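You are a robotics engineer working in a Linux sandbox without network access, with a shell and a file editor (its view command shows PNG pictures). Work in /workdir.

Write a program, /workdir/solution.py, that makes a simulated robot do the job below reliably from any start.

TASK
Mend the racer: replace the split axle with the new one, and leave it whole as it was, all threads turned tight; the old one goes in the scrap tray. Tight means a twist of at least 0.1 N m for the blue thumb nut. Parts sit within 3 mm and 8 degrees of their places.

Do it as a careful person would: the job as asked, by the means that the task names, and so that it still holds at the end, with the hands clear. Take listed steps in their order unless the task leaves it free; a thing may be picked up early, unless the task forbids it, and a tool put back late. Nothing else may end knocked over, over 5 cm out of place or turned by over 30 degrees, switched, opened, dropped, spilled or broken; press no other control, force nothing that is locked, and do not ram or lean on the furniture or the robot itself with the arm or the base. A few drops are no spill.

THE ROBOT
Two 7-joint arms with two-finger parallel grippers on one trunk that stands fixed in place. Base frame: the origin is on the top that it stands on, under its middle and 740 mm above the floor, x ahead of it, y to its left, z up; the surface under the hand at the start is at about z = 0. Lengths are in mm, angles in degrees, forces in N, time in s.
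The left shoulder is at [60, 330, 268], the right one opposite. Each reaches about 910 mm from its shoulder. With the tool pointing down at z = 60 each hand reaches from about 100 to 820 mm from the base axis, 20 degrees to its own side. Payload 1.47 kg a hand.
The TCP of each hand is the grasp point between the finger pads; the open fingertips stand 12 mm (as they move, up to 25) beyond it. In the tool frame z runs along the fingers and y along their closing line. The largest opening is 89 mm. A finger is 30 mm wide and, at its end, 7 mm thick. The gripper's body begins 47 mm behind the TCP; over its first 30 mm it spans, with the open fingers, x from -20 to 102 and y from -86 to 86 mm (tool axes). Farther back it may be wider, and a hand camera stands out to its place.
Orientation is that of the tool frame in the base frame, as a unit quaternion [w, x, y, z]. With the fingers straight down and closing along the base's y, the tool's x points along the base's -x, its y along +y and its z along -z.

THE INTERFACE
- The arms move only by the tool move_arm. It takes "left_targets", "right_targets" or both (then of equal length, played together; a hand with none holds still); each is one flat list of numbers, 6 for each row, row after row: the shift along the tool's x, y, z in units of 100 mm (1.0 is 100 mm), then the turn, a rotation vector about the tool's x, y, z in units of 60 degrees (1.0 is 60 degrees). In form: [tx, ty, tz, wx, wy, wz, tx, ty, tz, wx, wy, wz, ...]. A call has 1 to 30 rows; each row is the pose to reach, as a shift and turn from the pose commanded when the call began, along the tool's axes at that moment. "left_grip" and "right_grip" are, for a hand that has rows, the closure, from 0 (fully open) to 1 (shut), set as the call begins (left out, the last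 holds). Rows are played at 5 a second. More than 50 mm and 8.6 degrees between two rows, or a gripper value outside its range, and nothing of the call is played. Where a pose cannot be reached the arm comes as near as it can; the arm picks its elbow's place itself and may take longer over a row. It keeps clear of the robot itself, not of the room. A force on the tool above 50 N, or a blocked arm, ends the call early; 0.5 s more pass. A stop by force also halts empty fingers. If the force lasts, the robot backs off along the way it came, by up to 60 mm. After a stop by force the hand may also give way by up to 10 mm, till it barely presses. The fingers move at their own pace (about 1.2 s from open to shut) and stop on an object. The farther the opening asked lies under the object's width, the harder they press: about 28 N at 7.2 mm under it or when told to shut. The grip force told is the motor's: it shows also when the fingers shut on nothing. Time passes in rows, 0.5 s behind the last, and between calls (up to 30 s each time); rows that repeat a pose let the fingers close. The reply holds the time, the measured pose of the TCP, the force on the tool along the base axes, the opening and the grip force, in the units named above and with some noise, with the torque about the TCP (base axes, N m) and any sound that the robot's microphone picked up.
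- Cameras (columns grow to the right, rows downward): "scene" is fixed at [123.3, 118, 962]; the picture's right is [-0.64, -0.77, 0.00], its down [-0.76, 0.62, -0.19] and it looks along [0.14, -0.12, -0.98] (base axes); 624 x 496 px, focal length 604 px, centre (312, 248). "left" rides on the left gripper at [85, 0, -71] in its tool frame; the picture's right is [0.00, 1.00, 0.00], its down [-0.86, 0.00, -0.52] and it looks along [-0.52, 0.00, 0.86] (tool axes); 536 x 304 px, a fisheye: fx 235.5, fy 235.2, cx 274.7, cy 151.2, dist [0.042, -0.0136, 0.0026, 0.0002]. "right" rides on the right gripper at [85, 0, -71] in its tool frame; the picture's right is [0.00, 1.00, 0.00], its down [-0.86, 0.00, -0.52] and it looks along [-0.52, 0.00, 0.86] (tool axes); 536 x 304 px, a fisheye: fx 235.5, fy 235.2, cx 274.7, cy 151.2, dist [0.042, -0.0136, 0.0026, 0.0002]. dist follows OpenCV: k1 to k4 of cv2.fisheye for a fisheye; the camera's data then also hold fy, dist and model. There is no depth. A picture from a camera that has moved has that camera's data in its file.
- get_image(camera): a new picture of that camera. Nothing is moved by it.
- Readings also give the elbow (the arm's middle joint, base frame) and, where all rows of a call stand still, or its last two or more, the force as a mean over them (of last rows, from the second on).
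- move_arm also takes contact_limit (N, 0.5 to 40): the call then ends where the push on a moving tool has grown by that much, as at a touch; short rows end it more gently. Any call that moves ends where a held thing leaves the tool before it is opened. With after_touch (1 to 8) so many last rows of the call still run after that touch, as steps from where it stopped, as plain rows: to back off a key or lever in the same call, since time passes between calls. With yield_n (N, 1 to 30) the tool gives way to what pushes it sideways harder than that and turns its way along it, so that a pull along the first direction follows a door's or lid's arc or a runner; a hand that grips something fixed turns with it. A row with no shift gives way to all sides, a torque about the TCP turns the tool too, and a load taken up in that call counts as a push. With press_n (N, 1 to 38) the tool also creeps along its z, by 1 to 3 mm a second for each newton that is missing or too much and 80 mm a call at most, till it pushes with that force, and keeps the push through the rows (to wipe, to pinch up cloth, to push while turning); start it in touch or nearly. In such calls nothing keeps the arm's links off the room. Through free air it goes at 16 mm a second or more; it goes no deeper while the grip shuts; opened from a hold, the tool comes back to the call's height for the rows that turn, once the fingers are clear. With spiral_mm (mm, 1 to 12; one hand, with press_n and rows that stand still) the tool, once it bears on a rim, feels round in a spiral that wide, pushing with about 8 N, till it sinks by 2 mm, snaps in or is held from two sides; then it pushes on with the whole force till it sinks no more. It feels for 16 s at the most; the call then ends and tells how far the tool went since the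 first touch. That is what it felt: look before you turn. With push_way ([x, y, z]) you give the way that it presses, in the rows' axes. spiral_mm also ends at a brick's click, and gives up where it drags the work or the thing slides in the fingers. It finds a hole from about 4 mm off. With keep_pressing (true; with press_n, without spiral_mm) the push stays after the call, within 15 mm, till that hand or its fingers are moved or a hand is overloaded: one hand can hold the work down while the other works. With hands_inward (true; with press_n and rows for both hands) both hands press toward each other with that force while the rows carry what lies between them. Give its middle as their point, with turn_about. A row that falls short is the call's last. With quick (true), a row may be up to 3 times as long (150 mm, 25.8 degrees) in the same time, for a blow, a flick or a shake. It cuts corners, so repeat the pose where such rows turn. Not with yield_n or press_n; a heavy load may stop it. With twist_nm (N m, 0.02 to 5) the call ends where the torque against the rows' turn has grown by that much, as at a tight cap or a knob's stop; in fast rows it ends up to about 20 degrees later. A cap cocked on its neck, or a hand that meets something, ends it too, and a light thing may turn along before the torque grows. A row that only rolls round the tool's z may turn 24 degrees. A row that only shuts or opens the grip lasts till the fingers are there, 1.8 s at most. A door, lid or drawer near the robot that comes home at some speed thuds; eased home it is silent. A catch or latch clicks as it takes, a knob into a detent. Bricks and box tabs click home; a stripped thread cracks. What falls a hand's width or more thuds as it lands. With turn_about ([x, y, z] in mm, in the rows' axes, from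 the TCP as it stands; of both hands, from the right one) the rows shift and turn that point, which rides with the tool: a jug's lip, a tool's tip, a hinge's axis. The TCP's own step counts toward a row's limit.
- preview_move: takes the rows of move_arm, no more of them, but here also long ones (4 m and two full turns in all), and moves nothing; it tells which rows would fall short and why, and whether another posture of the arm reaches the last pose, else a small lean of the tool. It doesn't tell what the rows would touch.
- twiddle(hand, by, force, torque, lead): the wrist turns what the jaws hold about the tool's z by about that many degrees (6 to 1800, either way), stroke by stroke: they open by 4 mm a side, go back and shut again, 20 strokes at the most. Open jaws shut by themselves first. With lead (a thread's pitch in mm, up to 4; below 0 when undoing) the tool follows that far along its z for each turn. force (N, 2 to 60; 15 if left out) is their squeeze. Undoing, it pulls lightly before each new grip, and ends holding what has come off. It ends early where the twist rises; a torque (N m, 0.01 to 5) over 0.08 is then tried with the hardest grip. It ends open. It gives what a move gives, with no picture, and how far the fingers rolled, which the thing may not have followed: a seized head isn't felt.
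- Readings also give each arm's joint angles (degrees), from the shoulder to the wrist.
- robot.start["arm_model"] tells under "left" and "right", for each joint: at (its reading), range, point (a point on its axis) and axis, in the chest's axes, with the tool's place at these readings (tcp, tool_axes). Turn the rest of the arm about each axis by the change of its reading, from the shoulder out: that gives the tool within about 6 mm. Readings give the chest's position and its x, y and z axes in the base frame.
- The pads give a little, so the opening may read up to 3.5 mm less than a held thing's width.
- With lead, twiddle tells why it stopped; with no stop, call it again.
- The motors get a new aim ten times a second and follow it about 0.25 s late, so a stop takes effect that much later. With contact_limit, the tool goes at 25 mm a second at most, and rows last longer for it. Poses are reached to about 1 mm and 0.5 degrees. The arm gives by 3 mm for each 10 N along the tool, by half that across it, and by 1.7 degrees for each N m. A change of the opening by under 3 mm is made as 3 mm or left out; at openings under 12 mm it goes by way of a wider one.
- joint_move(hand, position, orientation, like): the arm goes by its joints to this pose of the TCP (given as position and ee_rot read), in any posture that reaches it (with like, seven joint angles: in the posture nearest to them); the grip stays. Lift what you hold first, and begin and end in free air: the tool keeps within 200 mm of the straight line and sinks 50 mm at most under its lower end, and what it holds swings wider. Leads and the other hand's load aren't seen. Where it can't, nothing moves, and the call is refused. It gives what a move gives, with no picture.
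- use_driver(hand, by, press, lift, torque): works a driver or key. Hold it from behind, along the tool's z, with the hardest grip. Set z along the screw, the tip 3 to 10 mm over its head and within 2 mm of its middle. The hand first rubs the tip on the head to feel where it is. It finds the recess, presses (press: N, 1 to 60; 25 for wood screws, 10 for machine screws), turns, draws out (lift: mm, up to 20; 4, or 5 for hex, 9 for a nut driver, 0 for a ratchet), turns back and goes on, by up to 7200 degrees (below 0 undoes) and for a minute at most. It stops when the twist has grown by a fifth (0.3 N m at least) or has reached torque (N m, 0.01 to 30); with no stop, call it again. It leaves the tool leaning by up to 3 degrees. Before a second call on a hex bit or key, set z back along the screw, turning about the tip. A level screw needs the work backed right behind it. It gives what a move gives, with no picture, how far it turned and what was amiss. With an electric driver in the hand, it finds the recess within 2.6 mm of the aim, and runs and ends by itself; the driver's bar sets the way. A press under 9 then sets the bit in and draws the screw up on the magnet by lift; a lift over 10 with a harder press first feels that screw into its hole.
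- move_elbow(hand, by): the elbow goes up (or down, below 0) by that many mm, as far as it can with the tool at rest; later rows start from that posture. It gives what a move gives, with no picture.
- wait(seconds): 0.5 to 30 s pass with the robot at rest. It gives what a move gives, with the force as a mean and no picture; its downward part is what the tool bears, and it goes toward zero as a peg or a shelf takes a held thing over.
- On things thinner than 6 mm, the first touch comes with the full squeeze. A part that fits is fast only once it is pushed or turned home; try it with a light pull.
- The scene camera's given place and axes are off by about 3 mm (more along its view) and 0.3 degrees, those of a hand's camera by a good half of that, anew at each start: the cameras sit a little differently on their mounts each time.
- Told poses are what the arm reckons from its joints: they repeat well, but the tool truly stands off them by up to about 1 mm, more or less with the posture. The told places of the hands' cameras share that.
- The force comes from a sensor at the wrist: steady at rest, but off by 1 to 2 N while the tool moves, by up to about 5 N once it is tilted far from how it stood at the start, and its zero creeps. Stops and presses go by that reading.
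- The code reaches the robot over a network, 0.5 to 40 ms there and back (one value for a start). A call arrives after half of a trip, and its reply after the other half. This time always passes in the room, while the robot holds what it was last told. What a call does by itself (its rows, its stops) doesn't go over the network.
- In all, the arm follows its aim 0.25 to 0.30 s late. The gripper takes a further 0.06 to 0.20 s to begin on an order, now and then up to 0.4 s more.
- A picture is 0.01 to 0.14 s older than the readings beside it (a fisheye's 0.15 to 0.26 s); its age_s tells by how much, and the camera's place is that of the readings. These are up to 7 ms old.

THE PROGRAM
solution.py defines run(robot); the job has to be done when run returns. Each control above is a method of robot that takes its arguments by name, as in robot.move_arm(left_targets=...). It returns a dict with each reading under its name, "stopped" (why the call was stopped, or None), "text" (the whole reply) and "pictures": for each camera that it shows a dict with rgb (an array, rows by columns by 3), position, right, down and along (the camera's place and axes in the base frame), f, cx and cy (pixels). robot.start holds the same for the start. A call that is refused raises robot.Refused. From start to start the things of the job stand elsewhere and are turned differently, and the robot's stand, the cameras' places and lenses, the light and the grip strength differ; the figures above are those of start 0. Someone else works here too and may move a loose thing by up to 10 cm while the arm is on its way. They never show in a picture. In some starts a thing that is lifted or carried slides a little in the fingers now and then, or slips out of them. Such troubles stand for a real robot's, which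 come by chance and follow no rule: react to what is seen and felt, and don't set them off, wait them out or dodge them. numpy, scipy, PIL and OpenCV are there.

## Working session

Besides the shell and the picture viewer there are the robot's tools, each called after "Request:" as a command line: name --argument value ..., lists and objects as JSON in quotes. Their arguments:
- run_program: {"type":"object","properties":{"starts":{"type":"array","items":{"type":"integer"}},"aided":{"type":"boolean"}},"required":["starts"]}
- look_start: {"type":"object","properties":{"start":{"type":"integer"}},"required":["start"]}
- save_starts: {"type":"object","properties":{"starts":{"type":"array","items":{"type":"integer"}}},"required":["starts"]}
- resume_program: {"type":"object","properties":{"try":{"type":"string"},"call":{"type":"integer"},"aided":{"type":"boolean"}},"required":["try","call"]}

Start 0 reads:
time_s: 0.0
left_position: [413.0, 209.5, 309.5]
left_ee_rot: [0.0, -0.001, 1.0, 0.0]
left_ft_force: [0.0, 0.0, 0.0]
left_moment: [0.0, 0.0, 0.0]
left_opening: 88.9
left_finger_force: 0.0
left_joint angles: [37.8, -21.6, -15.8, 124.1, -5.9, 76.8, -155.6]
left_elbow: [21.0, 377.9, 558.9]
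right_position: [438.6, -147.8, 260.2]
right_ee_rot: [0.0, 0.0, 1.0, 0.0]
right_ft_force: [0.0, 0.0, 0.0]
right_moment: [0.0, 0.0, 0.0]
right_opening: 88.9
right_finger_force: 0.0
right_joint angles: [83.5, -18.1, -51.9, 122.5, -15.1, 69.5, -141.7]
right_elbow: [94.1, -394.9, 557.1]
chest position: [0.0, 0.2, 268.1]
chest axes: [[1.0, 0.0004, 0.0], [-0.0004, 1.0, 0.0], [0.0, 0.0, 1.0]]
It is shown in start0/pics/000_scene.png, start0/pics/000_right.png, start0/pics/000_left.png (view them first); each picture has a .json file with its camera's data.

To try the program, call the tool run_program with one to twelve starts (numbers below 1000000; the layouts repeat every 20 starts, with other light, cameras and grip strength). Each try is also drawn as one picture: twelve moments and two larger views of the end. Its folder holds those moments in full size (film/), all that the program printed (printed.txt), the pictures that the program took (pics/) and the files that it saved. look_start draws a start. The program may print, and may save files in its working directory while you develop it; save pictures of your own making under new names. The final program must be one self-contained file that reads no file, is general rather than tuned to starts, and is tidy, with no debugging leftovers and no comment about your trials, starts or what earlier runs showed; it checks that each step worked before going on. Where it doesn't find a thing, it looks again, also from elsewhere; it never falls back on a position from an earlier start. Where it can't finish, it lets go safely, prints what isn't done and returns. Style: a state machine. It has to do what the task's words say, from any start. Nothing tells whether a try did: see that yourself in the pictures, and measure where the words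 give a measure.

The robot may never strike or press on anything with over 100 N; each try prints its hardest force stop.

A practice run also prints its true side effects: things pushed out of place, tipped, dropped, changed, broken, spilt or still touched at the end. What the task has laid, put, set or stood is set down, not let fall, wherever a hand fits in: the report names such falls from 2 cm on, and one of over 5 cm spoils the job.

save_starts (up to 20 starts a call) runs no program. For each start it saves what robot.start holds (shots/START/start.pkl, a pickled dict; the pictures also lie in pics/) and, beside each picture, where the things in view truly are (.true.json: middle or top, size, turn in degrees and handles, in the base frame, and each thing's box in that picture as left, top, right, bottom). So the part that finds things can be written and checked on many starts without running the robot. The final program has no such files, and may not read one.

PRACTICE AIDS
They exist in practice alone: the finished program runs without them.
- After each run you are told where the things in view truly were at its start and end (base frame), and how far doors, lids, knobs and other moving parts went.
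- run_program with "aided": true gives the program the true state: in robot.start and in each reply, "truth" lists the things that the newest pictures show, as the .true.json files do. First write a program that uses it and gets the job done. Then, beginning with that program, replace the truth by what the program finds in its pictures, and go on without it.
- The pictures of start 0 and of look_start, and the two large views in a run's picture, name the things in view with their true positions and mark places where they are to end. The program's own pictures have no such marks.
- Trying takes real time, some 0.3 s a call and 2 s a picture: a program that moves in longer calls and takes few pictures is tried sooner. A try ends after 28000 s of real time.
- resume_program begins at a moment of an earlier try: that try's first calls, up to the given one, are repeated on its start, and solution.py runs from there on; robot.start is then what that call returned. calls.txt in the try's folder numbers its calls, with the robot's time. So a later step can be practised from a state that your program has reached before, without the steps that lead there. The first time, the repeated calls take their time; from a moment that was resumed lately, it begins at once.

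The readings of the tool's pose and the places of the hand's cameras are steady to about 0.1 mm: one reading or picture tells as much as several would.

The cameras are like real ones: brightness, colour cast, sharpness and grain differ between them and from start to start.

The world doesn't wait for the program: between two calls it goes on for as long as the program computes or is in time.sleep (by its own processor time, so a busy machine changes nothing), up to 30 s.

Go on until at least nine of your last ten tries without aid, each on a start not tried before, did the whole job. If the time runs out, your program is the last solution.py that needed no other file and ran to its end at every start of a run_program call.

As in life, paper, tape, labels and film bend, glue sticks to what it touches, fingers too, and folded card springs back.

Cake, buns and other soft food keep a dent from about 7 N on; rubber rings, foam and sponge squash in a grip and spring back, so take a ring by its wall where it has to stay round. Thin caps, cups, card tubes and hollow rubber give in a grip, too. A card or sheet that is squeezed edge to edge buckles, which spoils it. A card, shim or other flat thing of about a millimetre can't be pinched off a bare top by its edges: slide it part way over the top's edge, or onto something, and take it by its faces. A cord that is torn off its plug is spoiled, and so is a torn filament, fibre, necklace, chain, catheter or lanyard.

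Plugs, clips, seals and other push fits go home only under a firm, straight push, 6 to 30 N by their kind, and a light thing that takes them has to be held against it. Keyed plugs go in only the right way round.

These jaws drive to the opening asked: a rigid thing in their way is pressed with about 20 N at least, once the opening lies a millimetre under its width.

```bash
cd /workdir; ls -laR . | head -50; cat start0/pics/*.json; nproc; free -g; python3 -c "import cv2, numpy, scipy; print(cv2.__version__, numpy.__version__, scipy.__version__)"
```

```text
.:
total 16
drwxr-xr-x  4 agent agent 4096 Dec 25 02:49 .
drwxr-xr-x 22 root  root  4096 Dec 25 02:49 ..
drwxr-xr-x  2 agent agent 4096 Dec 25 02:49 pics
drwxr-xr-x  3 agent agent 4096 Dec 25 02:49 start0

./pics:
total 8
drwxr-xr-x 2 agent agent 4096 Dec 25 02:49 .
drwxr-xr-x 4 agent agent 4096 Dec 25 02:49 ..

./start0:
total 12
drwxr-xr-x 3 agent agent 4096 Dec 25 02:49 .
drwxr-xr-x 4 agent agent 4096 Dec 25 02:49 ..
drwxr-xr-x 2 agent agent 4096 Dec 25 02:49 pics

./start0/pics:
total 872
drwxr-xr-x 2 agent agent   4096 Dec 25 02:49 .
drwxr-xr-x 3 agent agent   4096 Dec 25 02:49 ..
-rw-r--r-- 1 agent agent    268 Jan  1  1970 000_left.json
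-rw-r--r-- 1 agent agent 220661 Jan  1  1970 000_left.png
-rw-r--r-- 1 agent agent    265 Jan  1  1970 000_right.json
-rw-r--r-- 1 agent agent 218413 Jan  1  1970 000_right.png
-rw-r--r-- 1 agent agent    196 Jan  1  1970 000_scene.json
-rw-r--r-- 1 agent agent 427671 Jan  1  1970 000_scene.png
{"position": [327.2, 209.5, 380.0], "right": [-0.0014, 1.0, -0.0013], "down": [0.8558, 0.0019, 0.5174], "along": [0.5174, -0.0003, -0.8558], "f": 235.5, "cx": 274.7, "cy": 151.2, "fy": 235.2, "dist": [0.042, -0.0136, 0.0026, 0.0002], "model": "fisheye", "age_s": 0.21}{"position": [352.2, -149.4, 330.8], "right": [-0.0006, 1.0, 0.0], "down": [0.8556, 0.0005, 0.5176], "along": [0.5176, 0.0003, -0.8556], "f": 235.5, "cx": 274.7, "cy": 151.2, "fy": 235.2, "dist": [0.042, -0.0136, 0.0026, 0.0002], "model": "fisheye", "age_s": 0.252}{"position": [123.3, 118.0, 962.0], "right": [-0.6351, -0.7724, 0.0], "down": [-0.7591, 0.6241, -0.1852], "along": [0.1431, -0.1176, -0.9827], "f": 603.5, "cx": 312.0, "cy": 248.0, "age_s": 0.028}2
               total        used        free      shared  buff/cache   available
Mem:               3           0           3           0           0           3
Swap:              0           0           0
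4.12.0 2.3.5 1.16.1
```

View /workdir/start0/pics/000_scene.png

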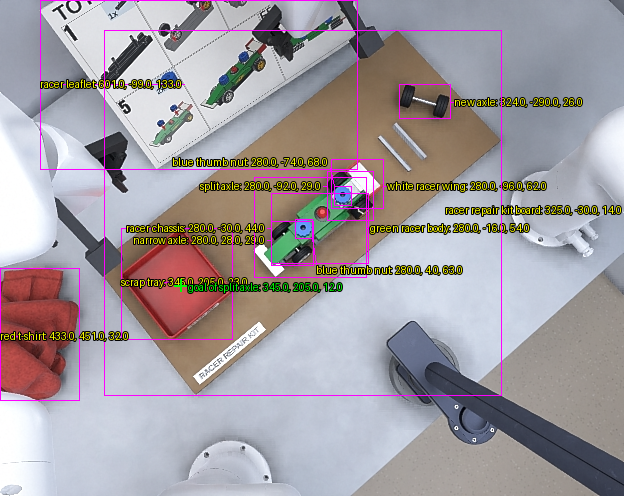

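View /workdir/start0/pics/000_right.png

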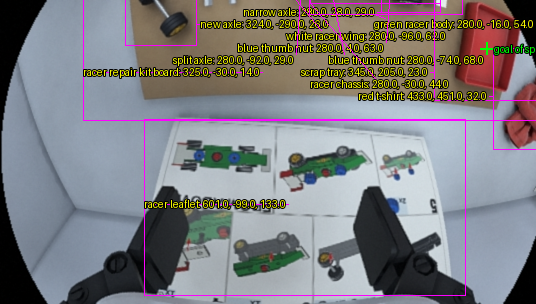

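View /workdir/start0/pics/000_left.png

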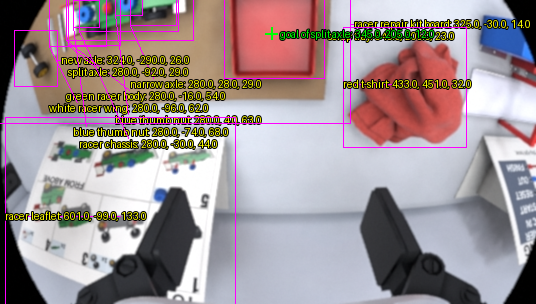

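Request:
save_starts --starts '[0,1,2,3,4,5,6,7,8,9,10,11,12,13,14,15,16,17,18,19]'

```text
shots/0: start.pkl, pics/000_scene.true.json, pics/000_right.true.json, pics/000_left.true.json
shots/1: start.pkl, pics/000_scene.true.json, pics/000_right.true.json, pics/000_left.true.json
shots/2: start.pkl, pics/000_scene.true.json, pics/000_right.true.json, pics/000_left.true.json
shots/3: start.pkl, pics/000_scene.true.json, pics/000_right.true.json, pics/000_left.true.json
shots/4: start.pkl, pics/000_scene.true.json, pics/000_right.true.json, pics/000_left.true.json
shots/5: start.pkl, pics/000_scene.true.json, pics/000_right.true.json, pics/000_left.true.json
shots/6: start.pkl, pics/000_scene.true.json, pics/000_right.true.json, pics/000_left.true.json
shots/7: start.pkl, pics/000_scene.true.json, pics/000_right.true.json, pics/000_left.true.json
shots/8: start.pkl, pics/000_scene.true.json, pics/000_right.true.json, pics/000_left.true.json
shots/9: start.pkl, pics/000_scene.true.json, pics/000_right.true.json, pics/000_left.true.json
shots/10: start.pkl, pics/000_scene.true.json, pics/000_right.true.json, pics/000_left.true.json
shots/11: start.pkl, pics/000_scene.true.json, pics/000_right.true.json, pics/000_left.true.json
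shots/12: start.pkl, pics/000_scene.true.json, pics/000_right.true.json, pics/000_left.true.json
shots/13: start.pkl, pics/000_scene.true.json, pics/000_right.true.json, pics/000_left.true.json
shots/14: start.pkl, pics/000_scene.true.json, pics/000_right.true.json, pics/000_left.true.json
shots/15: start.pkl, pics/000_scene.true.json, pics/000_right.true.json, pics/000_left.true.json
shots/16: start.pkl, pics/000_scene.true.json, pics/000_right.true.json, pics/000_left.true.json
shots/17: start.pkl, pics/000_scene.true.json, pics/000_right.true.json, pics/000_left.true.json
shots/18: start.pkl, pics/000_scene.true.json, pics/000_right.true.json, pics/000_left.true.json
shots/19: start.pkl, pics/000_scene.true.json, pics/000_right.true.json, pics/000_left.true.json
```

```bash
cd /workdir; ls shots/0 shots/0/pics; cat shots/0/pics/000_scene.true.json; python3 -c "
import pickle
s=pickle.load(open('shots/0/start.pkl','rb'))
for k,v in s.items():
    if k=='pictures':
        for c,p in v.items(): print(c,{a:(b if a!='rgb' else b.shape) for a,b in p.items()})
    else: print(k,':',v)
"
```

```text
shots/0:
pics
start.pkl

shots/0/pics:
000_left.json
000_left.png
000_left.true.json
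000_right.json
000_right.png
000_right.true.json
000_scene.json
000_scene.png
000_scene.true.json
{"time_s": 0.0, "things": [{"name": "narrow axle", "centre": [280.0, 28.0, 29.0], "size": [36.0, 63.0, 36.0], "yaw": -90.0, "tilt": 2, "foot_top_z": [10.0, 47.0], "box": [271, 221, 313, 265]}, {"name": "new axle", "centre": [324.0, -290.0, 26.0], "size": [36.0, 75.0, 36.0], "yaw": -57.0, "tilt": 0, "foot_top_z": [8.0, 44.0], "box": [399, 84, 450, 118]}, {"name": "green racer body", "centre": [280.0, -16.0, 54.0], "size": [197.0, 54.0, 32.0], "yaw": -90.0, "tilt": 0, "foot_top_z": [38.0, 70.0], "box": [254, 177, 366, 277]}, {"name": "white racer wing", "centre": [280.0, -96.0, 62.0], "size": [71.0, 56.0, 16.0], "yaw": -90.0, "tilt": 0, "foot_top_z": [54.0, 70.0], "box": [331, 159, 383, 208]}, {"name": "blue thumb nut", "centre": [280.0, 4.0, 63.0], "size": [26.0, 26.0, 14.0], "yaw": -90.0, "tilt": 0, "foot_top_z": [56.0, 70.0], "box": [295, 219, 312, 238]}, {"name": "blue thumb nut", "centre": [280.0, -74.0, 68.0], "size": [26.0, 26.0, 14.0], "yaw": -90.0, "tilt": 0, "foot_top_z": [61.0, 75.0], "box": [334, 186, 351, 205]}, {"name": "split axle", "centre": [280.0, -92.0, 29.0], "size": [36.0, 75.0, 36.0], "yaw": -90.0, "tilt": 2, "foot_top_z": [10.0, 47.0], "box": [327, 171, 373, 220]}, {"name": "scrap tray", "top": [345.0, 205.0, 12.0], "size": [114.0, 124.0], "yaw": -90.0}, {"name": "racer leaflet", "centre": [601.0, -99.0, 133.0], "size": [420.0, 193.0, 265.0], "yaw": -95.0, "tilt": 0, "foot_top_z": [0.0, 265.0], "box": [40, 0, 357, 169]}, {"name": "scrap tray", "centre": [345.0, 205.0, 23.0], "size": [120.0, 130.0, 30.0], "yaw": -90.0, "tilt": 0, "foot_top_z": [8.0, 38.0], "box": [121, 228, 232, 339]}, {"name": "racer repair kit board", "centre": [325.0, -30.0, 14.0], "size":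 [640.0, 260.0, 27.0], "yaw": -90.0, "tilt": 0, "foot_top_z": [0.0, 27.0], "box": [104, 30, 501, 395]}, {"name": "racer chassis", "centre": [280.0, -30.0, 44.0], "size": [170.0, 36.0, 53.0], "yaw": -90.0, "tilt": 0, "foot_top_z": [18.0, 71.0], "box": [271, 193, 368, 263]}, {"name": "red t-shirt", "centre": [433.0, 451.0, 32.0], "corners": [[332.0, 503.0, 4.0], [480.0, 334.0, 8.0], [531.0, 407.0, 2.0], [362.0, 551.0, 4.0]], "top_z": 111.0, "own_corners": [[354.0, 447.0, 1.0], [426.0, 456.0, 1.0], [482.0, 353.0, 1.0], [378.0, 528.0, 1.0]], "lies_open": 0.2, "neck": [516.0, 430.0, 5.0], "box": [0, 268, 79, 400]}]}stopped : None
text : time_s: 0.0
left_position: [413.0, 209.5, 309.5]
left_ee_rot: [0.0, -0.001, 1.0, 0.0]
left_ft_force: [0.0, 0.0, 0.0]
left_moment: [0.0, 0.0, 0.0]
left_opening: 88.9
left_finger_force: 0.0
left_joint angles: [37.8, -21.6, -15.8, 124.1, -5.9, 76.8, -155.6]
left_elbow: [21.0, 377.9, 558.9]
right_position: [438.6, -147.8, 260.2]
right_ee_rot: [0.0, 0.0, 1.0, 0.0]
right_ft_force: [0.0, 0.0, 0.0]
right_moment: [0.0, 0.0, 0.0]
right_opening: 88.9
right_finger_force: 0.0
right_joint angles: [83.5, -18.1, -51.9, 122.5, -15.1, 69.5, -141.7]
right_elbow: [94.1, -394.9, 557.1]
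chest position: [0.0, 0.2, 268.1]
chest axes: [[1.0, 0.0004, 0.0], [-0.0004, 1.0, 0.0], [0.0, 0.0, 1.0]]
time_s : 0.0
left_position : [413.0, 209.5, 309.5]
left_ee_rot : [0.0, -0.001, 1.0, 0.0]
left_ft_force : [0.0, 0.0, 0.0]
left_moment : [0.0, 0.0, 0.0]
left_opening : 88.9
left_finger_force : 0.0
left_joint angles : [37.8, -21.6, -15.8, 124.1, -5.9, 76.8, -155.6]
left_elbow : [21.0, 377.9, 558.9]
right_position : [438.6, -147.8, 260.2]
right_ee_rot : [0.0, 0.0, 1.0, 0.0]
right_ft_force : [0.0, 0.0, 0.0]
right_moment : [0.0, 0.0, 0.0]
right_opening : 88.9
right_finger_force : 0.0
right_joint angles : [83.5, -18.1, -51.9, 122.5, -15.1, 69.5, -141.7]
right_elbow : [94.1, -394.9, 557.1]
chest position : [0.0, 0.2, 268.1]
chest axes : [[1.0, 0.0004, 0.0], [-0.0004, 1.0, 0.0], [0.0, 0.0, 1.0]]
scene {'position': array([123.3, 118. , 962. ]), 'right': array([-0.6351, -0.7724,  0.    ]), 'down': array([-0.7591,  0.6241, -0.1852]), 'along': array([ 0.1431, -0.1176, -0.9827]), 'f': 603.5, 'cx': 312.0, 'cy': 248.0, 'age_s': 0.028, 'rgb': (496, 624, 3)}
right {'position': array([ 352.2, -149.4,  330.8]), 'right': array([-6.e-04,  1.e+00,  0.e+00]), 'down': array([8.556e-01, 5.000e-04, 5.176e-01]), 'along': array([ 5.176e-01,  3.000e-04, -8.556e-01]), 'f': 235.5, 'cx': 274.7, 'cy': 151.2, 'fy': 235.2, 'dist': array([ 0.042 , -0.0136,  0.0026,  0.0002]), 'model': 'fisheye', 'age_s': 0.252, 'rgb': (304, 536, 3)}
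left {'position': array([327.2, 209.5, 380. ]), 'right': array([-0.0014,  1.    , -0.0013]), 'down': array([0.8558, 0.0019, 0.5174]), 'along': array([ 5.174e-01, -3.000e-04, -8.558e-01]), 'f': 235.5, 'cx': 274.7, 'cy': 151.2, 'fy': 235.2, 'dist': array([ 0.042 , -0.0136,  0.0026,  0.0002]), 'model': 'fisheye', 'age_s': 0.21, 'rgb': (304, 536, 3)}
arm_model : {'left': {'at': [37.76, -21.56, -15.79, 124.06, -5.86, 76.83, -155.56], 'range': [[-175.0, 175.0], [-116.0, 118.0], [-175.0, 175.0], [-3.0, 181.0], [-175.0, 175.0], [-95.0, 178.0], [-175.0, 175.0]], 'point': [[60.0, 330.0, 0.0], [60.0, 330.0, 0.0], [-25.1, 395.9, 272.5], [20.8, 378.5, 291.1], [343.8, 240.8, 288.1], [343.8, 240.8, 288.1], [413.0, 209.4, 191.1]], 'axis': [[0.0, 0.0, -1.0], [0.6124, 0.7905, 0.0], [0.2905, -0.225, -0.93], [0.3892, 0.9157, -0.1], [-0.8869, 0.4019, 0.2279], [0.4126, 0.9109, -0.0006], [0.0003, 0.0006, 1.0]], 'slides': [False, False, False, False, False, False, False], 'tcp': [413.0, 209.3, 41.3], 'tool_axes': [[-1.0, -0.0012, 0.0003], [-0.0012, 1.0, -0.0006], [-0.0003, -0.0006, -1.0]]}, 'right': {'at': [83.47, -18.14, -51.93, 122.54, -15.14, 69.54, -141.66], 'range': [[-175.0, 175.0], [-116.0, 118.0], [-175.0, 175.0], [-3.0, 181.0], [-175.0, 175.0], [-95.0, 178.0], [-175.0, 175.0]], 'point': [[60.0, -330.0, 0.0], [60.0, -330.0, 0.0], [49.6, -420.7, 278.5], [94.2, -394.8, 288.5], [378.9, -195.3, 239.0], [378.9, -195.3, 239.0], [438.5, -148.1, 142.0]], 'axis': [[0.0, 0.0, 1.0], [-0.9935, 0.1138, 0.0], [-0.0354, -0.3094, 0.9503], [-0.5274, 0.8134, 0.2452], [0.7347, 0.5816, -0.3493], [-0.6206, 0.7842, 0.0005], [-0.0002, 0.0006, -1.0]], 'slides': [False, False, False, False, False, False, False], 'tcp': [438.4, -148.0, -7.8], 'tool_axes': [[-1.0, -0.0004, 0.0002], [-0.0004, 1.0, 0.0006], [-0.0002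, 0.0006, -1.0]]}}
```

```bash
cd /workdir; mkdir -p dev; python3 -c "
import pickle, numpy as np
from PIL import Image
for g in range(4):
    ims=[]
    for i in range(g*6,min(20,g*6+6)):
        s=pickle.load(open(f'shots/{i}/start.pkl','rb'))
        ims.append(s['pictures']['scene']['rgb'])
    while len(ims)<6: ims.append(np.zeros_like(ims[0]))
    print([im.shape for im in ims])
    H=max(im.shape[0] for im in ims); W=max(im.shape[1] for im in ims)
    ims=[np.pad(im,((0,H-im.shape[0]),(0,W-im.shape[1]),(0,0))) for im in ims]
    Image.fromarray(np.vstack([np.hstack(ims[:3]),np.hstack(ims[3:])])).save(f'dev/scenes{g}.png')
"
```

```text
[(496, 624, 3), (496, 624, 3), (496, 624, 3), (496, 624, 3), (496, 624, 3), (496, 624, 3)]
[(496, 624, 3), (496, 624, 3), (496, 624, 3), (496, 624, 3), (496, 624, 3), (496, 624, 3)]
[(496, 624, 3), (496, 624, 3), (496, 624, 3), (496, 624, 3), (496, 624, 3), (496, 624, 3)]
[(496, 624, 3), (496, 624, 3), (496, 624, 3), (496, 624, 3), (496, 624, 3), (496, 624, 3)]
```

View /workdir/dev/scenes0.png

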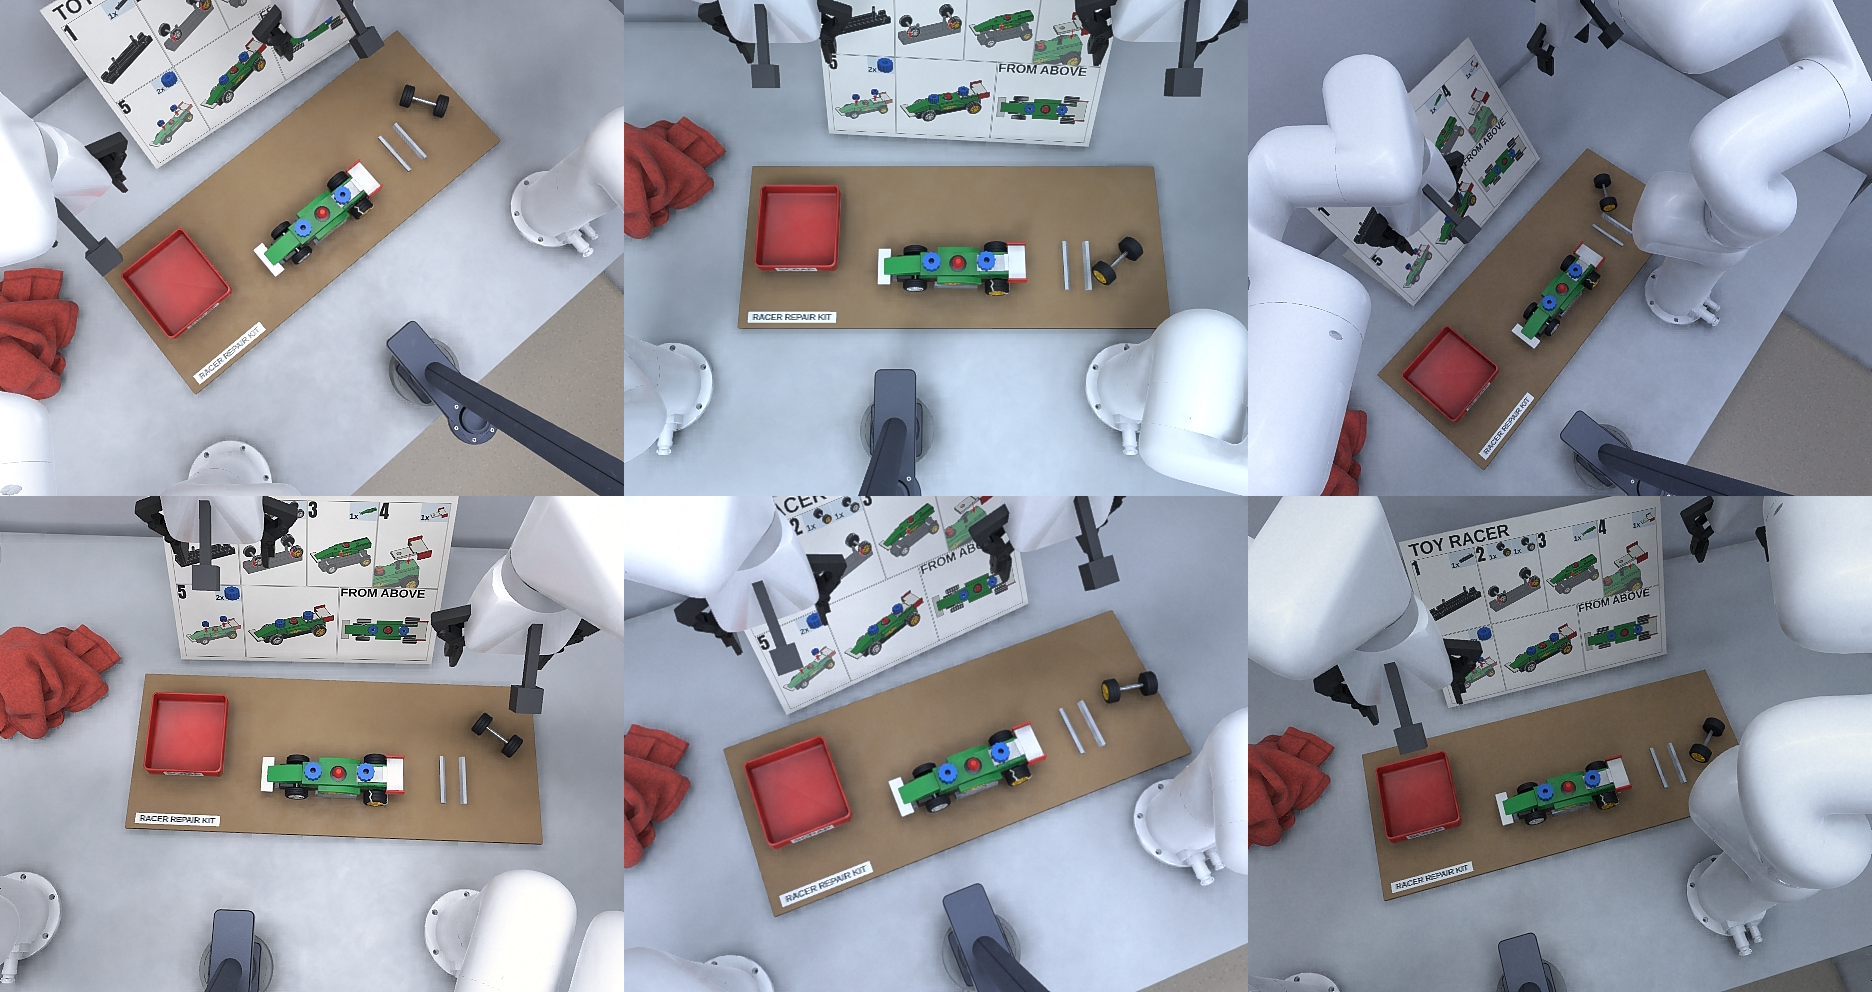

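```bash
cd /workdir; python3 -c "
import json,pickle
for i in range(20):
    t=json.load(open(f'shots/{i}/pics/000_scene.true.json'))['things']
    s=pickle.load(open(f'shots/{i}/start.pkl','rb'))
    print('---',i, s['left_position'], s['right_position'], s['chest position'], s['pictures']['scene']['position'])
    print('  '+'; '.join(f\"{x['name'].replace('racer ','')} {[int(v) for v in x['centre']]} {x.get('yaw')}\" for x in t if 'centre' in x))
"
```

```text
--- 0 [413.0, 209.5, 309.5] [438.6, -147.8, 260.2] [0.0, 0.2, 268.1] [123.3 118.  962. ]
  narrow axle [280, 28, 29] -90.0; new axle [324, -290, 26] -57.0; green body [280, -16, 54] -90.0; white wing [280, -96, 62] -90.0; blue thumb nut [280, 4, 63] -90.0; blue thumb nut [280, -74, 68] -90.0; split axle [280, -92, 29] -90.0; leaflet [601, -99, 133] -95.0; scrap tray [345, 205, 23] -90.0; repair kit board [325, -30, 14] -90.0; chassis [280, -30, 44] -90.0; red t-shirt [433, 451, 32] None
--- 1 [444.4, 128.7, 266.6] [376.3, -269.0, 367.7] [-0.0, -0.2, 267.9] [-20.3 -47.4 948. ]
  narrow axle [230, -22, 29] -90.0; new axle [243, -323, 26] -139.0; green body [230, -66, 54] -90.0; white wing [230, -146, 62] -90.0; blue thumb nut [230, -46, 63] -90.0; blue thumb nut [230, -124, 68] -90.0; split axle [230, -142, 29] -90.0; scrap tray [295, 155, 23] -90.0; leaflet [548, -94, 133] -93.0; red t-shirt [383, 401, 32] None; repair kit board [275, -80, 14] -90.0; chassis [230, -80, 44] -90.0
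--- 2 [385.0, -71.8, 307.9] [444.6, -461.2, 295.3] [0.1, 0.1, 267.8] [ 18.6  84.2 952.8]
  narrow axle [230, -122, 29] -90.0; new axle [299, -420, 26] 49.0; green body [230, -167, 54] -90.0; white wing [230, -247, 62] -90.0; blue thumb nut [230, -146, 63] -90.0; blue thumb nut [230, -224, 68] -90.0; split axle [230, -242, 29] -90.0; leaflet [555, -198, 133] -87.0; scrap tray [295, 55, 23] -90.0; chassis [230, -180, 44] -90.0; repair kit board [275, -180, 14] -90.0
--- 3 [462.5, 14.7, 343.5] [352.5, -299.9, 326.0] [-0.2, 0.2, 268.1] [  17.6 -103.7  965.9]
  narrow axle [280, -72, 29] -90.0; new axle [362, -384, 26] 142.0; green body [280, -116, 54] -90.0; white wing [280, -196, 62] -90.0; blue thumb nut [280, -96, 63] -90.0; blue thumb nut [280, -174, 68] -90.0; split axle [280, -192, 29] -90.0; leaflet [584, -75, 133] -89.0; chassis [280, -130, 44] -90.0; scrap tray [345, 105, 23] -90.0; repair kit board [325, -130, 14] -90.0
--- 4 [380.3, 93.5, 311.8] [339.5, -195.2, 345.2] [-0.2, -0.0, 268.0] [-33.2  69.5 938.7]
  narrow axle [230, -22, 29] -90.0; new axle [267, -354, 26] 171.0; green body [230, -66, 54] -90.0; white wing [230, -146, 62] -90.0; blue thumb nut [230, -46, 63] -90.0; blue thumb nut [230, -124, 68] -90.0; split axle [230, -142, 29] -90.0; scrap tray [295, 155, 23] -90.0; leaflet [540, -62, 133] -84.0; chassis [230, -80, 44] -90.0; repair kit board [275, -80, 14] -90.0; red t-shirt [383, 401, 32] None
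--- 5 [318.0, 38.3, 366.6] [470.9, -421.0, 326.1] [-0.1, 0.2, 268.1] [-43.2 -33.6 952.1]
  narrow axle [280, -72, 29] -90.0; new axle [311, -392, 26] -135.0; green body [280, -116, 54] -90.0; white wing [280, -196, 62] -90.0; blue thumb nut [280, -96, 63] -90.0; blue thumb nut [280, -174, 68] -90.0; split axle [280, -192, 29] -90.0; scrap tray [345, 105, 23] -90.0; leaflet [603, -182, 133] -90.0; chassis [280, -130, 44] -90.0; repair kit board [325, -130, 14] -90.0
--- 6 [372.6, 121.6, 340.2] [397.3, -236.6, 319.1] [0.1, 0.0, 268.1] [ 20.6  72.1 949.3]
  narrow axle [230, -22, 29] -90.0; new axle [315, -322, 26] 86.0; green body [230, -66, 54] -90.0; white wing [230, -146, 62] -90.0; blue thumb nut [230, -46, 63] -90.0; blue thumb nut [230, -124, 68] -90.0; split axle [230, -142, 29] -90.0; scrap tray [295, 155, 23] -90.0; leaflet [552, -20, 133] -87.0; chassis [230, -80, 44] -90.0; repair kit board [275, -80, 14] -90.0; red t-shirt [383, 401, 32] None
--- 7 [381.4, 89.6, 335.3] [384.8, -257.2, 342.4] [0.0, 0.1, 268.0] [4.000e-01 7.520e+01 9.522e+02]
  narrow axle [230, -22, 29] -90.0; new axle [228, -359, 26] -138.0; green body [230, -66, 54] -90.0; white wing [230, -146, 62] -90.0; blue thumb nut [230, -46, 63] -90.0; blue thumb nut [230, -124, 68] -90.0; split axle [230, -142, 29] -90.0; leaflet [546, -42, 133] -86.0; scrap tray [295, 155, 23] -90.0; chassis [230, -80, 44] -90.0; repair kit board [275, -80, 14] -90.0; red t-shirt [383, 401, 32] None
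--- 8 [450.5, 264.2, 260.2] [378.6, -99.5, 357.9] [-0.0, 0.0, 268.1] [104.1  33.5 953.8]
  narrow axle [280, 28, 29] -90.0; new axle [290, -215, 26] -90.0; green body [280, -17, 54] -90.0; white wing [280, -97, 62] -90.0; blue thumb nut [280, 4, 63] -90.0; blue thumb nut [280, -74, 68] -90.0; split axle [280, -92, 29] -90.0; scrap tray [345, 205, 23] -90.0; red t-shirt [433, 451, 32] None; leaflet [583, -6, 133] -88.0; chassis [280, -30, 44] -90.0; repair kit board [325, -30, 14] -90.0
--- 9 [627.7, 103.6, 276.5] [486.3, -421.1, 316.2] [-0.2, 0.2, 268.0] [ 101.8 -103.6 1008.3]
  narrow axle [280, -72, 29] -90.0; new axle [275, -413, 26] 126.0; green body [280, -116, 54] -90.0; white wing [280, -196, 62] -90.0; blue thumb nut [280, -96, 63] -90.0; blue thumb nut [280, -174, 68] -90.0; split axle [280, -192, 29] -90.0; leaflet [600, -137, 133] -95.0; scrap tray [345, 105, 23] -90.0; red t-shirt [433, 351, 32] None
--- 10 [381.7, 87.9, 303.5] [397.2, -237.9, 292.4] [-0.1, 0.0, 268.0] [ 46.  -10.9 975.4]
  narrow axle [230, -22, 29] -90.0; new axle [283, -352, 26] -121.0; green body [230, -66, 54] -90.0; white wing [230, -146, 62] -90.0; blue thumb nut [230, -46, 63] -90.0; blue thumb nut [230, -124, 68] -90.0; split axle [230, -142, 29] -90.0; leaflet [547, -43, 133] -91.0; scrap tray [295, 155, 23] -90.0; repair kit board [275, -80, 14] -90.0; chassis [230, -80, 44] -90.0; red t-shirt [383, 401, 32] None
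--- 11 [380.4, 93.8, 326.1] [403.6, -227.2, 299.0] [0.0, 0.1, 268.0] [-122.5 -481.   755. ]
  narrow axle [230, -22, 29] -90.0; new axle [220, -295, 26] -4.0; green body [230, -66, 54] -90.0; white wing [230, -146, 62] -90.0; blue thumb nut [230, -46, 63] -90.0; blue thumb nut [230, -124, 68] -90.0; split axle [230, -142, 29] -90.0; leaflet [552, -73, 133] -91.0; scrap tray [295, 155, 23] -90.0; repair kit board [275, -80, 14] -90.0; chassis [230, -80, 44] -90.0; red t-shirt [383, 401, 32] None
--- 12 [378.4, 101.4, 323.2] [407.4, -218.9, 315.1] [-0.0, -0.0, 267.9] [-55.9  40.9 943.1]
  narrow axle [230, -22, 29] -90.0; new axle [240, -265, 26] -90.0; green body [230, -66, 54] -90.0; white wing [230, -146, 62] -90.0; blue thumb nut [230, -46, 63] -90.0; blue thumb nut [230, -124, 68] -90.0; split axle [230, -142, 29] -90.0; leaflet [540, -93, 133] -87.0; scrap tray [295, 155, 23] -90.0; repair kit board [275, -80, 14] -90.0; chassis [230, -80, 44] -90.0; red t-shirt [383, 401, 32] None
--- 13 [384.1, 79.0, 302.5] [406.9, -220.8, 313.9] [-0.0, 0.0, 268.0] [-155.6 -481.8  762.4]
  narrow axle [230, -22, 29] -90.0; new axle [242, -323, 26] 177.0; green body [230, -66, 54] -90.0; white wing [230, -146, 62] -90.0; blue thumb nut [230, -46, 63] -90.0; blue thumb nut [230, -124, 68] -90.0; split axle [230, -142, 29] -90.0; leaflet [547, -36, 133] -90.0; scrap tray [295, 155, 23] -90.0; chassis [230, -80, 44] -90.0; repair kit board [275, -80, 14] -90.0; red t-shirt [383, 401, 32] None
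--- 14 [378.1, 102.1, 292.6] [375.0, -271.4, 347.0] [0.1, 0.1, 267.9] [-242.  -175.1 1266. ]
  narrow axle [230, -22, 29] -90.0; new axle [240, -265, 26] -90.0; green body [230, -66, 54] -90.0; white wing [230, -146, 62] -90.0; blue thumb nut [230, -46, 63] -90.0; blue thumb nut [230, -124, 68] -90.0; split axle [230, -142, 29] -90.0; scrap tray [295, 155, 23] -90.0; leaflet [524, -144, 133] -90.0; chassis [230, -80, 44] -90.0; repair kit board [275, -80, 14] -90.0; red t-shirt [383, 401, 32] None
--- 15 [409.8, 213.9, 316.7] [416.7, -201.6, 301.8] [0.1, 0.1, 268.1] [ -9.7 -69.7 934.8]
  narrow axle [280, 28, 29] -90.0; new axle [316, -292, 26] 92.0; green body [280, -16, 54] -90.0; white wing [280, -96, 62] -90.0; blue thumb nut [280, 4, 63] -90.0; blue thumb nut [280, -74, 68] -90.0; split axle [280, -92, 29] -90.0; scrap tray [345, 205, 23] -90.0; leaflet [589, -18, 133] -87.0; chassis [280, -30, 44] -90.0; repair kit board [325, -30, 14] -90.0; red t-shirt [433, 451, 32] None
--- 16 [462.1, 26.8, 353.7] [378.6, -418.8, 362.0] [0.1, -0.0, 267.9] [  3.8  12.1 969.4]
  narrow axle [230, -72, 29] -90.0; new axle [236, -411, 26] -146.0; green body [230, -116, 54] -90.0; white wing [230, -196, 62] -90.0; blue thumb nut [230, -96, 63] -90.0; blue thumb nut [230, -174, 68] -90.0; split axle [230, -192, 29] -90.0; leaflet [545, -43, 133] -91.0; scrap tray [295, 105, 23] -90.0; repair kit board [275, -130, 14] -90.0; chassis [230, -130, 44] -90.0
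--- 17 [374.7, 113.7, 302.4] [405.5, -222.7, 284.9] [-0.2, 0.1, 267.9] [  38.1 -125.5  979.5]
  narrow axle [230, -22, 29] -90.0; new axle [268, -361, 26] 45.0; green body [230, -66, 54] -90.0; white wing [230, -146, 62] -90.0; blue thumb nut [230, -46, 63] -90.0; blue thumb nut [230, -124, 68] -90.0; split axle [230, -142, 29] -90.0; leaflet [548, -74, 133] -86.0; scrap tray [295, 155, 23] -90.0; repair kit board [275, -80, 14] -90.0; chassis [230, -80, 44] -90.0; red t-shirt [383, 401, 32] None
--- 18 [437.9, 149.7, 275.6] [387.7, -252.7, 319.3] [-0.0, -0.0, 267.9] [ -82.3 -482.8  825.4]
  narrow axle [230, -22, 29] -90.0; new axle [301, -341, 26] 20.0; green body [230, -66, 54] -90.0; white wing [230, -146, 62] -90.0; blue thumb nut [230, -46, 63] -90.0; blue thumb nut [230, -124, 68] -90.0; split axle [230, -142, 29] -90.0; leaflet [547, -2, 133] -88.0; scrap tray [295, 155, 23] -90.0; red t-shirt [383, 401, 32] None; chassis [230, -80, 44] -90.0; repair kit board [275, -80, 14] -90.0
--- 19 [375.2, 111.6, 355.8] [345.2, -186.1, 357.3] [-0.1, -0.1, 268.0] [  13.6   12.8 1000.5]
  narrow axle [230, -22, 29] -90.0; new axle [240, -265, 26] -90.0; green body [230, -67, 54] -90.0; white wing [230, -147, 62] -90.0; blue thumb nut [230, -46, 63] -90.0; blue thumb nut [230, -124, 68] -90.0; split axle [230, -142, 29] -90.0; leaflet [541, -149, 133] -84.0; scrap tray [295, 155, 23] -90.0; chassis [230, -80, 44] -90.0; repair kit board [275, -80, 14] -90.0; red t-shirt [383, 401, 32] None
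```

View /workdir/dev/scenes1.png

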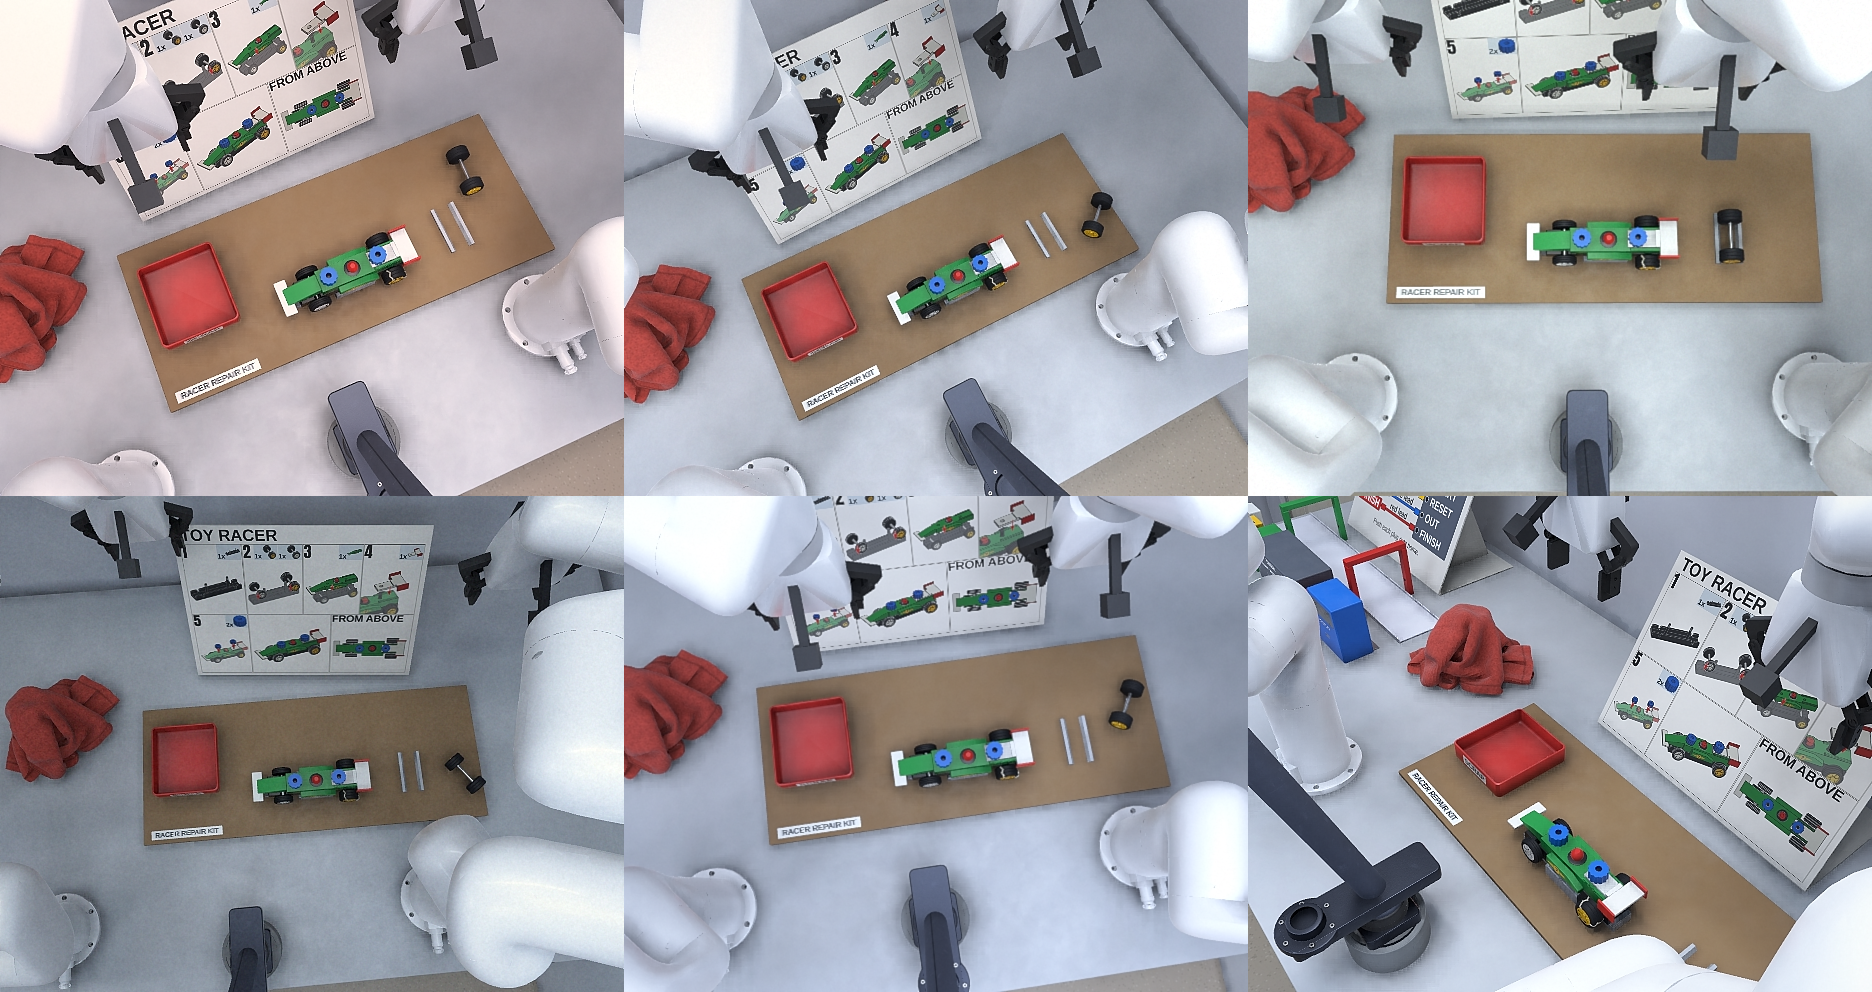

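View /workdir/dev/scenes2.png

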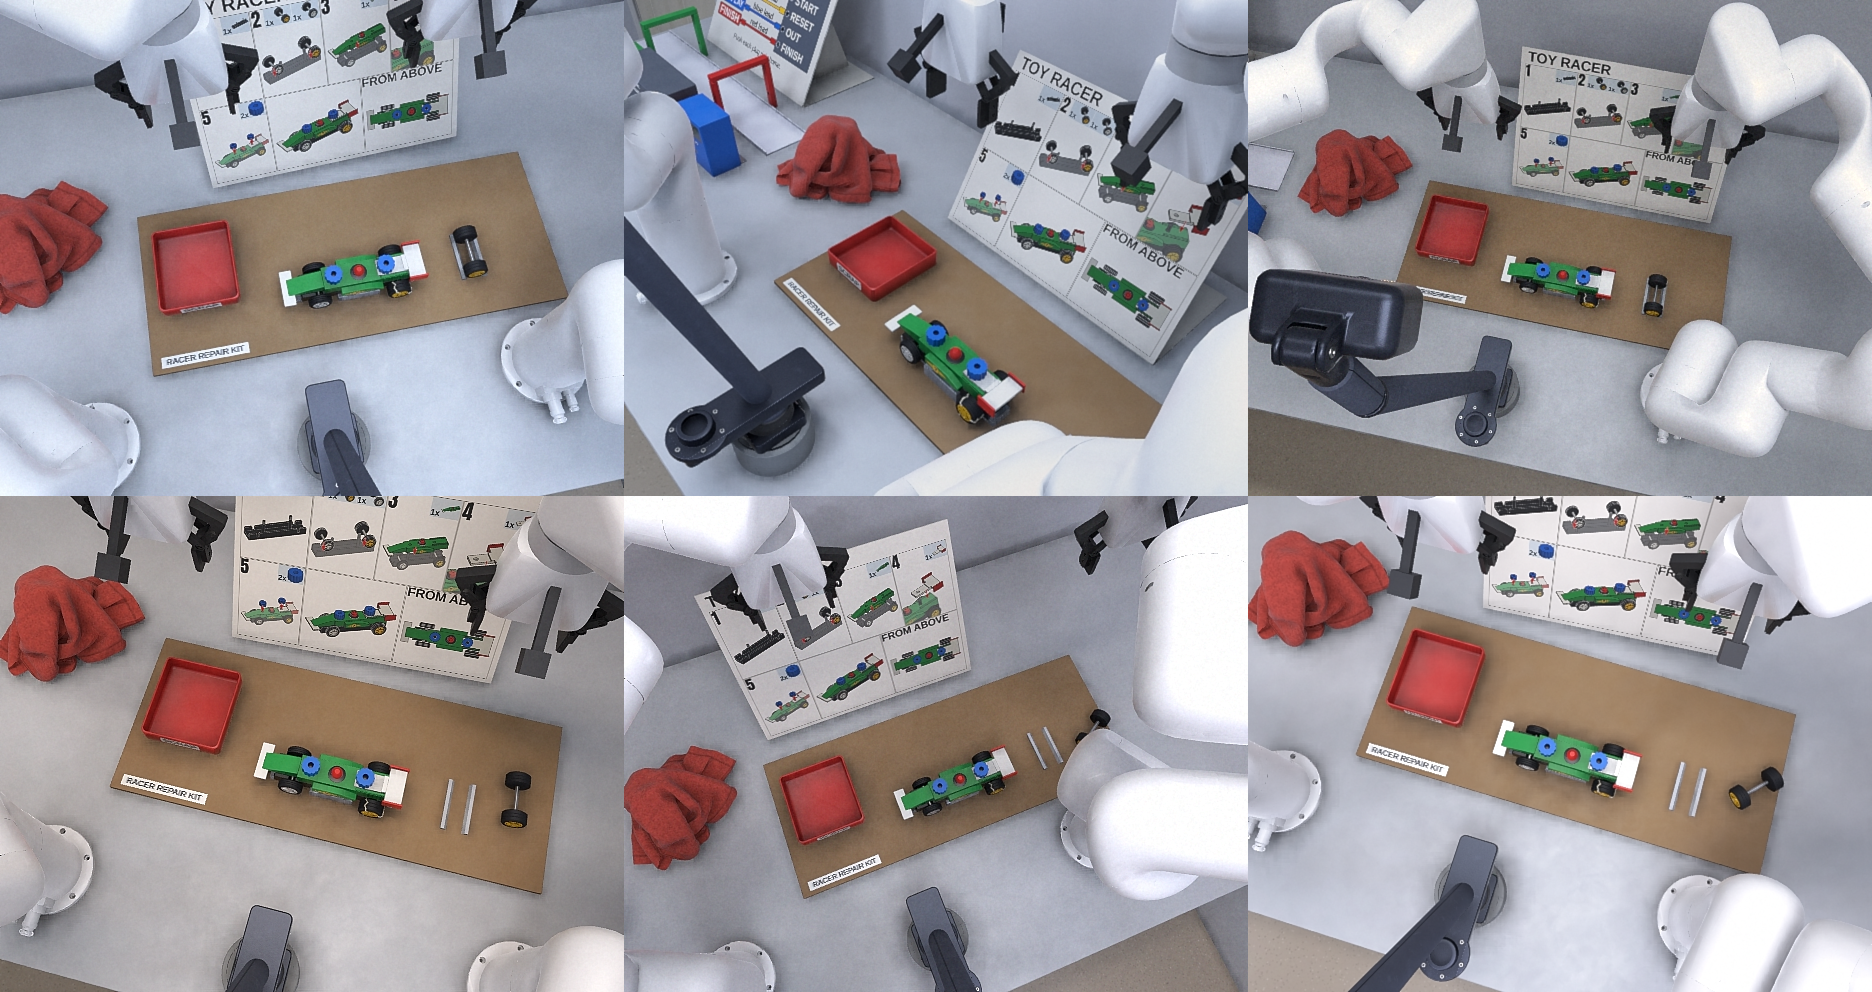

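```bash
cd /workdir; cat > dev/base.py <<'EOF'
import numpy as np, cv2, pickle, json
from scipy.spatial.transform import Rotation as Rot

def quat_to_R(q):
    return Rot.from_quat([q[1], q[2], q[3], q[0]]).as_matrix()

def down(yaw=0.0, pitch=0.0):
    R0 = np.diag([-1.0, 1.0, -1.0])
    return Rot.from_euler('z', yaw, degrees=True).as_matrix() @ R0 @ Rot.from_euler('y', pitch, degrees=True).as_matrix()

class Hand:
    def __init__(self, robot, side):
        self.robot, self.side = robot, side
        self.last = robot.start
        self.sync()
    def sync(self):
        self.p = self.pos.copy(); self.R = self.rot.copy()
    @property
    def pos(self): return np.array(self.last[self.side + '_position'], float)
    @property
    def rot(self): return quat_to_R(self.last[self.side + '_ee_rot'])
    @property
    def force(self): return np.array(self.last[self.side + '_ft_force'], float)
    @property
    def opening(self): return self.last[self.side + '_opening']
    def rows(self, poses):
        out = []
        for p, R in poses:
            out += list(self.R.T @ (p - self.p) / 100) + list(Rot.from_matrix(self.R.T @ R).as_rotvec(degrees=True) / 60)
        return [float(v) for v in out]
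    def go(self, p=None, R=None, step=40, turn=8, width=None, hold=0, **kw):
        p = self.p if p is None else np.array(p, float); R = self.R if R is None else R
        rv = Rot.from_matrix(self.R.T @ R).as_rotvec(degrees=True)
        n = max(1, int(np.ceil(max(np.linalg.norm(p - self.p) / step, np.linalg.norm(rv) / turn))))
        poses = [(self.p + (p - self.p) * k / n, self.R @ Rot.from_rotvec(rv * k / n, degrees=True).as_matrix()) for k in range(1, n + 1)]
        poses += [poses[-1]] * hold
        if width is not None: kw[self.side + '_grip'] = float(np.clip(1 - width / 89, 0, 1))
        while poses:
            part, poses = poses[:30], poses[30:]
            self.last = self.robot.move_arm(**{self.side + '_targets': self.rows(part)}, **kw)
            if self.last['stopped']:
                self.sync(); break
            self.p, self.R = part[-1]
        return self.last
    def show(self, tag=''):
        r = self.last; s = self.side
        print(tag, 't', r['time_s'], 'pos', r[s+'_position'], 'cmd', np.round(self.p,1), 'F', r[s+'_ft_force'], 'M', r[s+'_moment'], 'open', r[s+'_opening'], r[s+'_finger_force'], 'J', r[s+'_joint angles'], 'stop', r['stopped'])
        extra = [l for l in r['text'].split('\n') if not l.startswith(('left_','right_','time_s','chest'))]
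        if extra: print('    ', extra)

def snap(robot, cam, name):
    r = robot.get_image(camera=cam)
    pic = r['pictures'][cam]
    pickle.dump({'pic': pic, 'r': {k: v for k, v in r.items() if k != 'pictures'}}, open(name + '.pkl', 'wb'))
    return pic
EOF
cat > dev/x1.py <<'EOF'
def run(robot):
    h = Hand(robot, 'right')
    l = Hand(robot, 'left')
    l.go([330, 330, 300], down()); l.show(); print(l.last['text']); print(list(l.last.keys()), list(l.last['pictures'].keys()))
    h.go([430, -99, 200], down(0, -20)); h.show(); snap(robot, 'right', 'leaf1')
    h.go([470, -99, 170], down(0, -35)); h.show(); snap(robot, 'right', 'leaf2')
    h.go([400, -50, 200], down(0)); h.show()
    h.go([280, -40, 130], down(0)); h.show(); snap(robot, 'right', 'a')
    h.go([290, -80, 100], down(0)); h.show(); snap(robot, 'right', 'b')
    h.go([290, 20, 100], down(0)); h.show(); snap(robot, 'right', 'c')
    h.go([280, -90, 110], down(90)); h.show(); snap(robot, 'right', 'd')
    h.go([280, 10, 110], down(90)); h.show(); snap(robot, 'right', 'e')
    h.go([280, 10, 110], down(0)); h.show()
    h.go([280, 20, 110], down(-90)); h.show(); snap(robot, 'right', 'f')
    h.go([280, -60, 110], down(-90)); h.show(); snap(robot, 'right', 'g')
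    h.go([320, -270, 110], down(0)); h.show(); snap(robot, 'right', 'h')
EOF
cat dev/base.py dev/x1.py > solution.py
```

```text
(no output)
```

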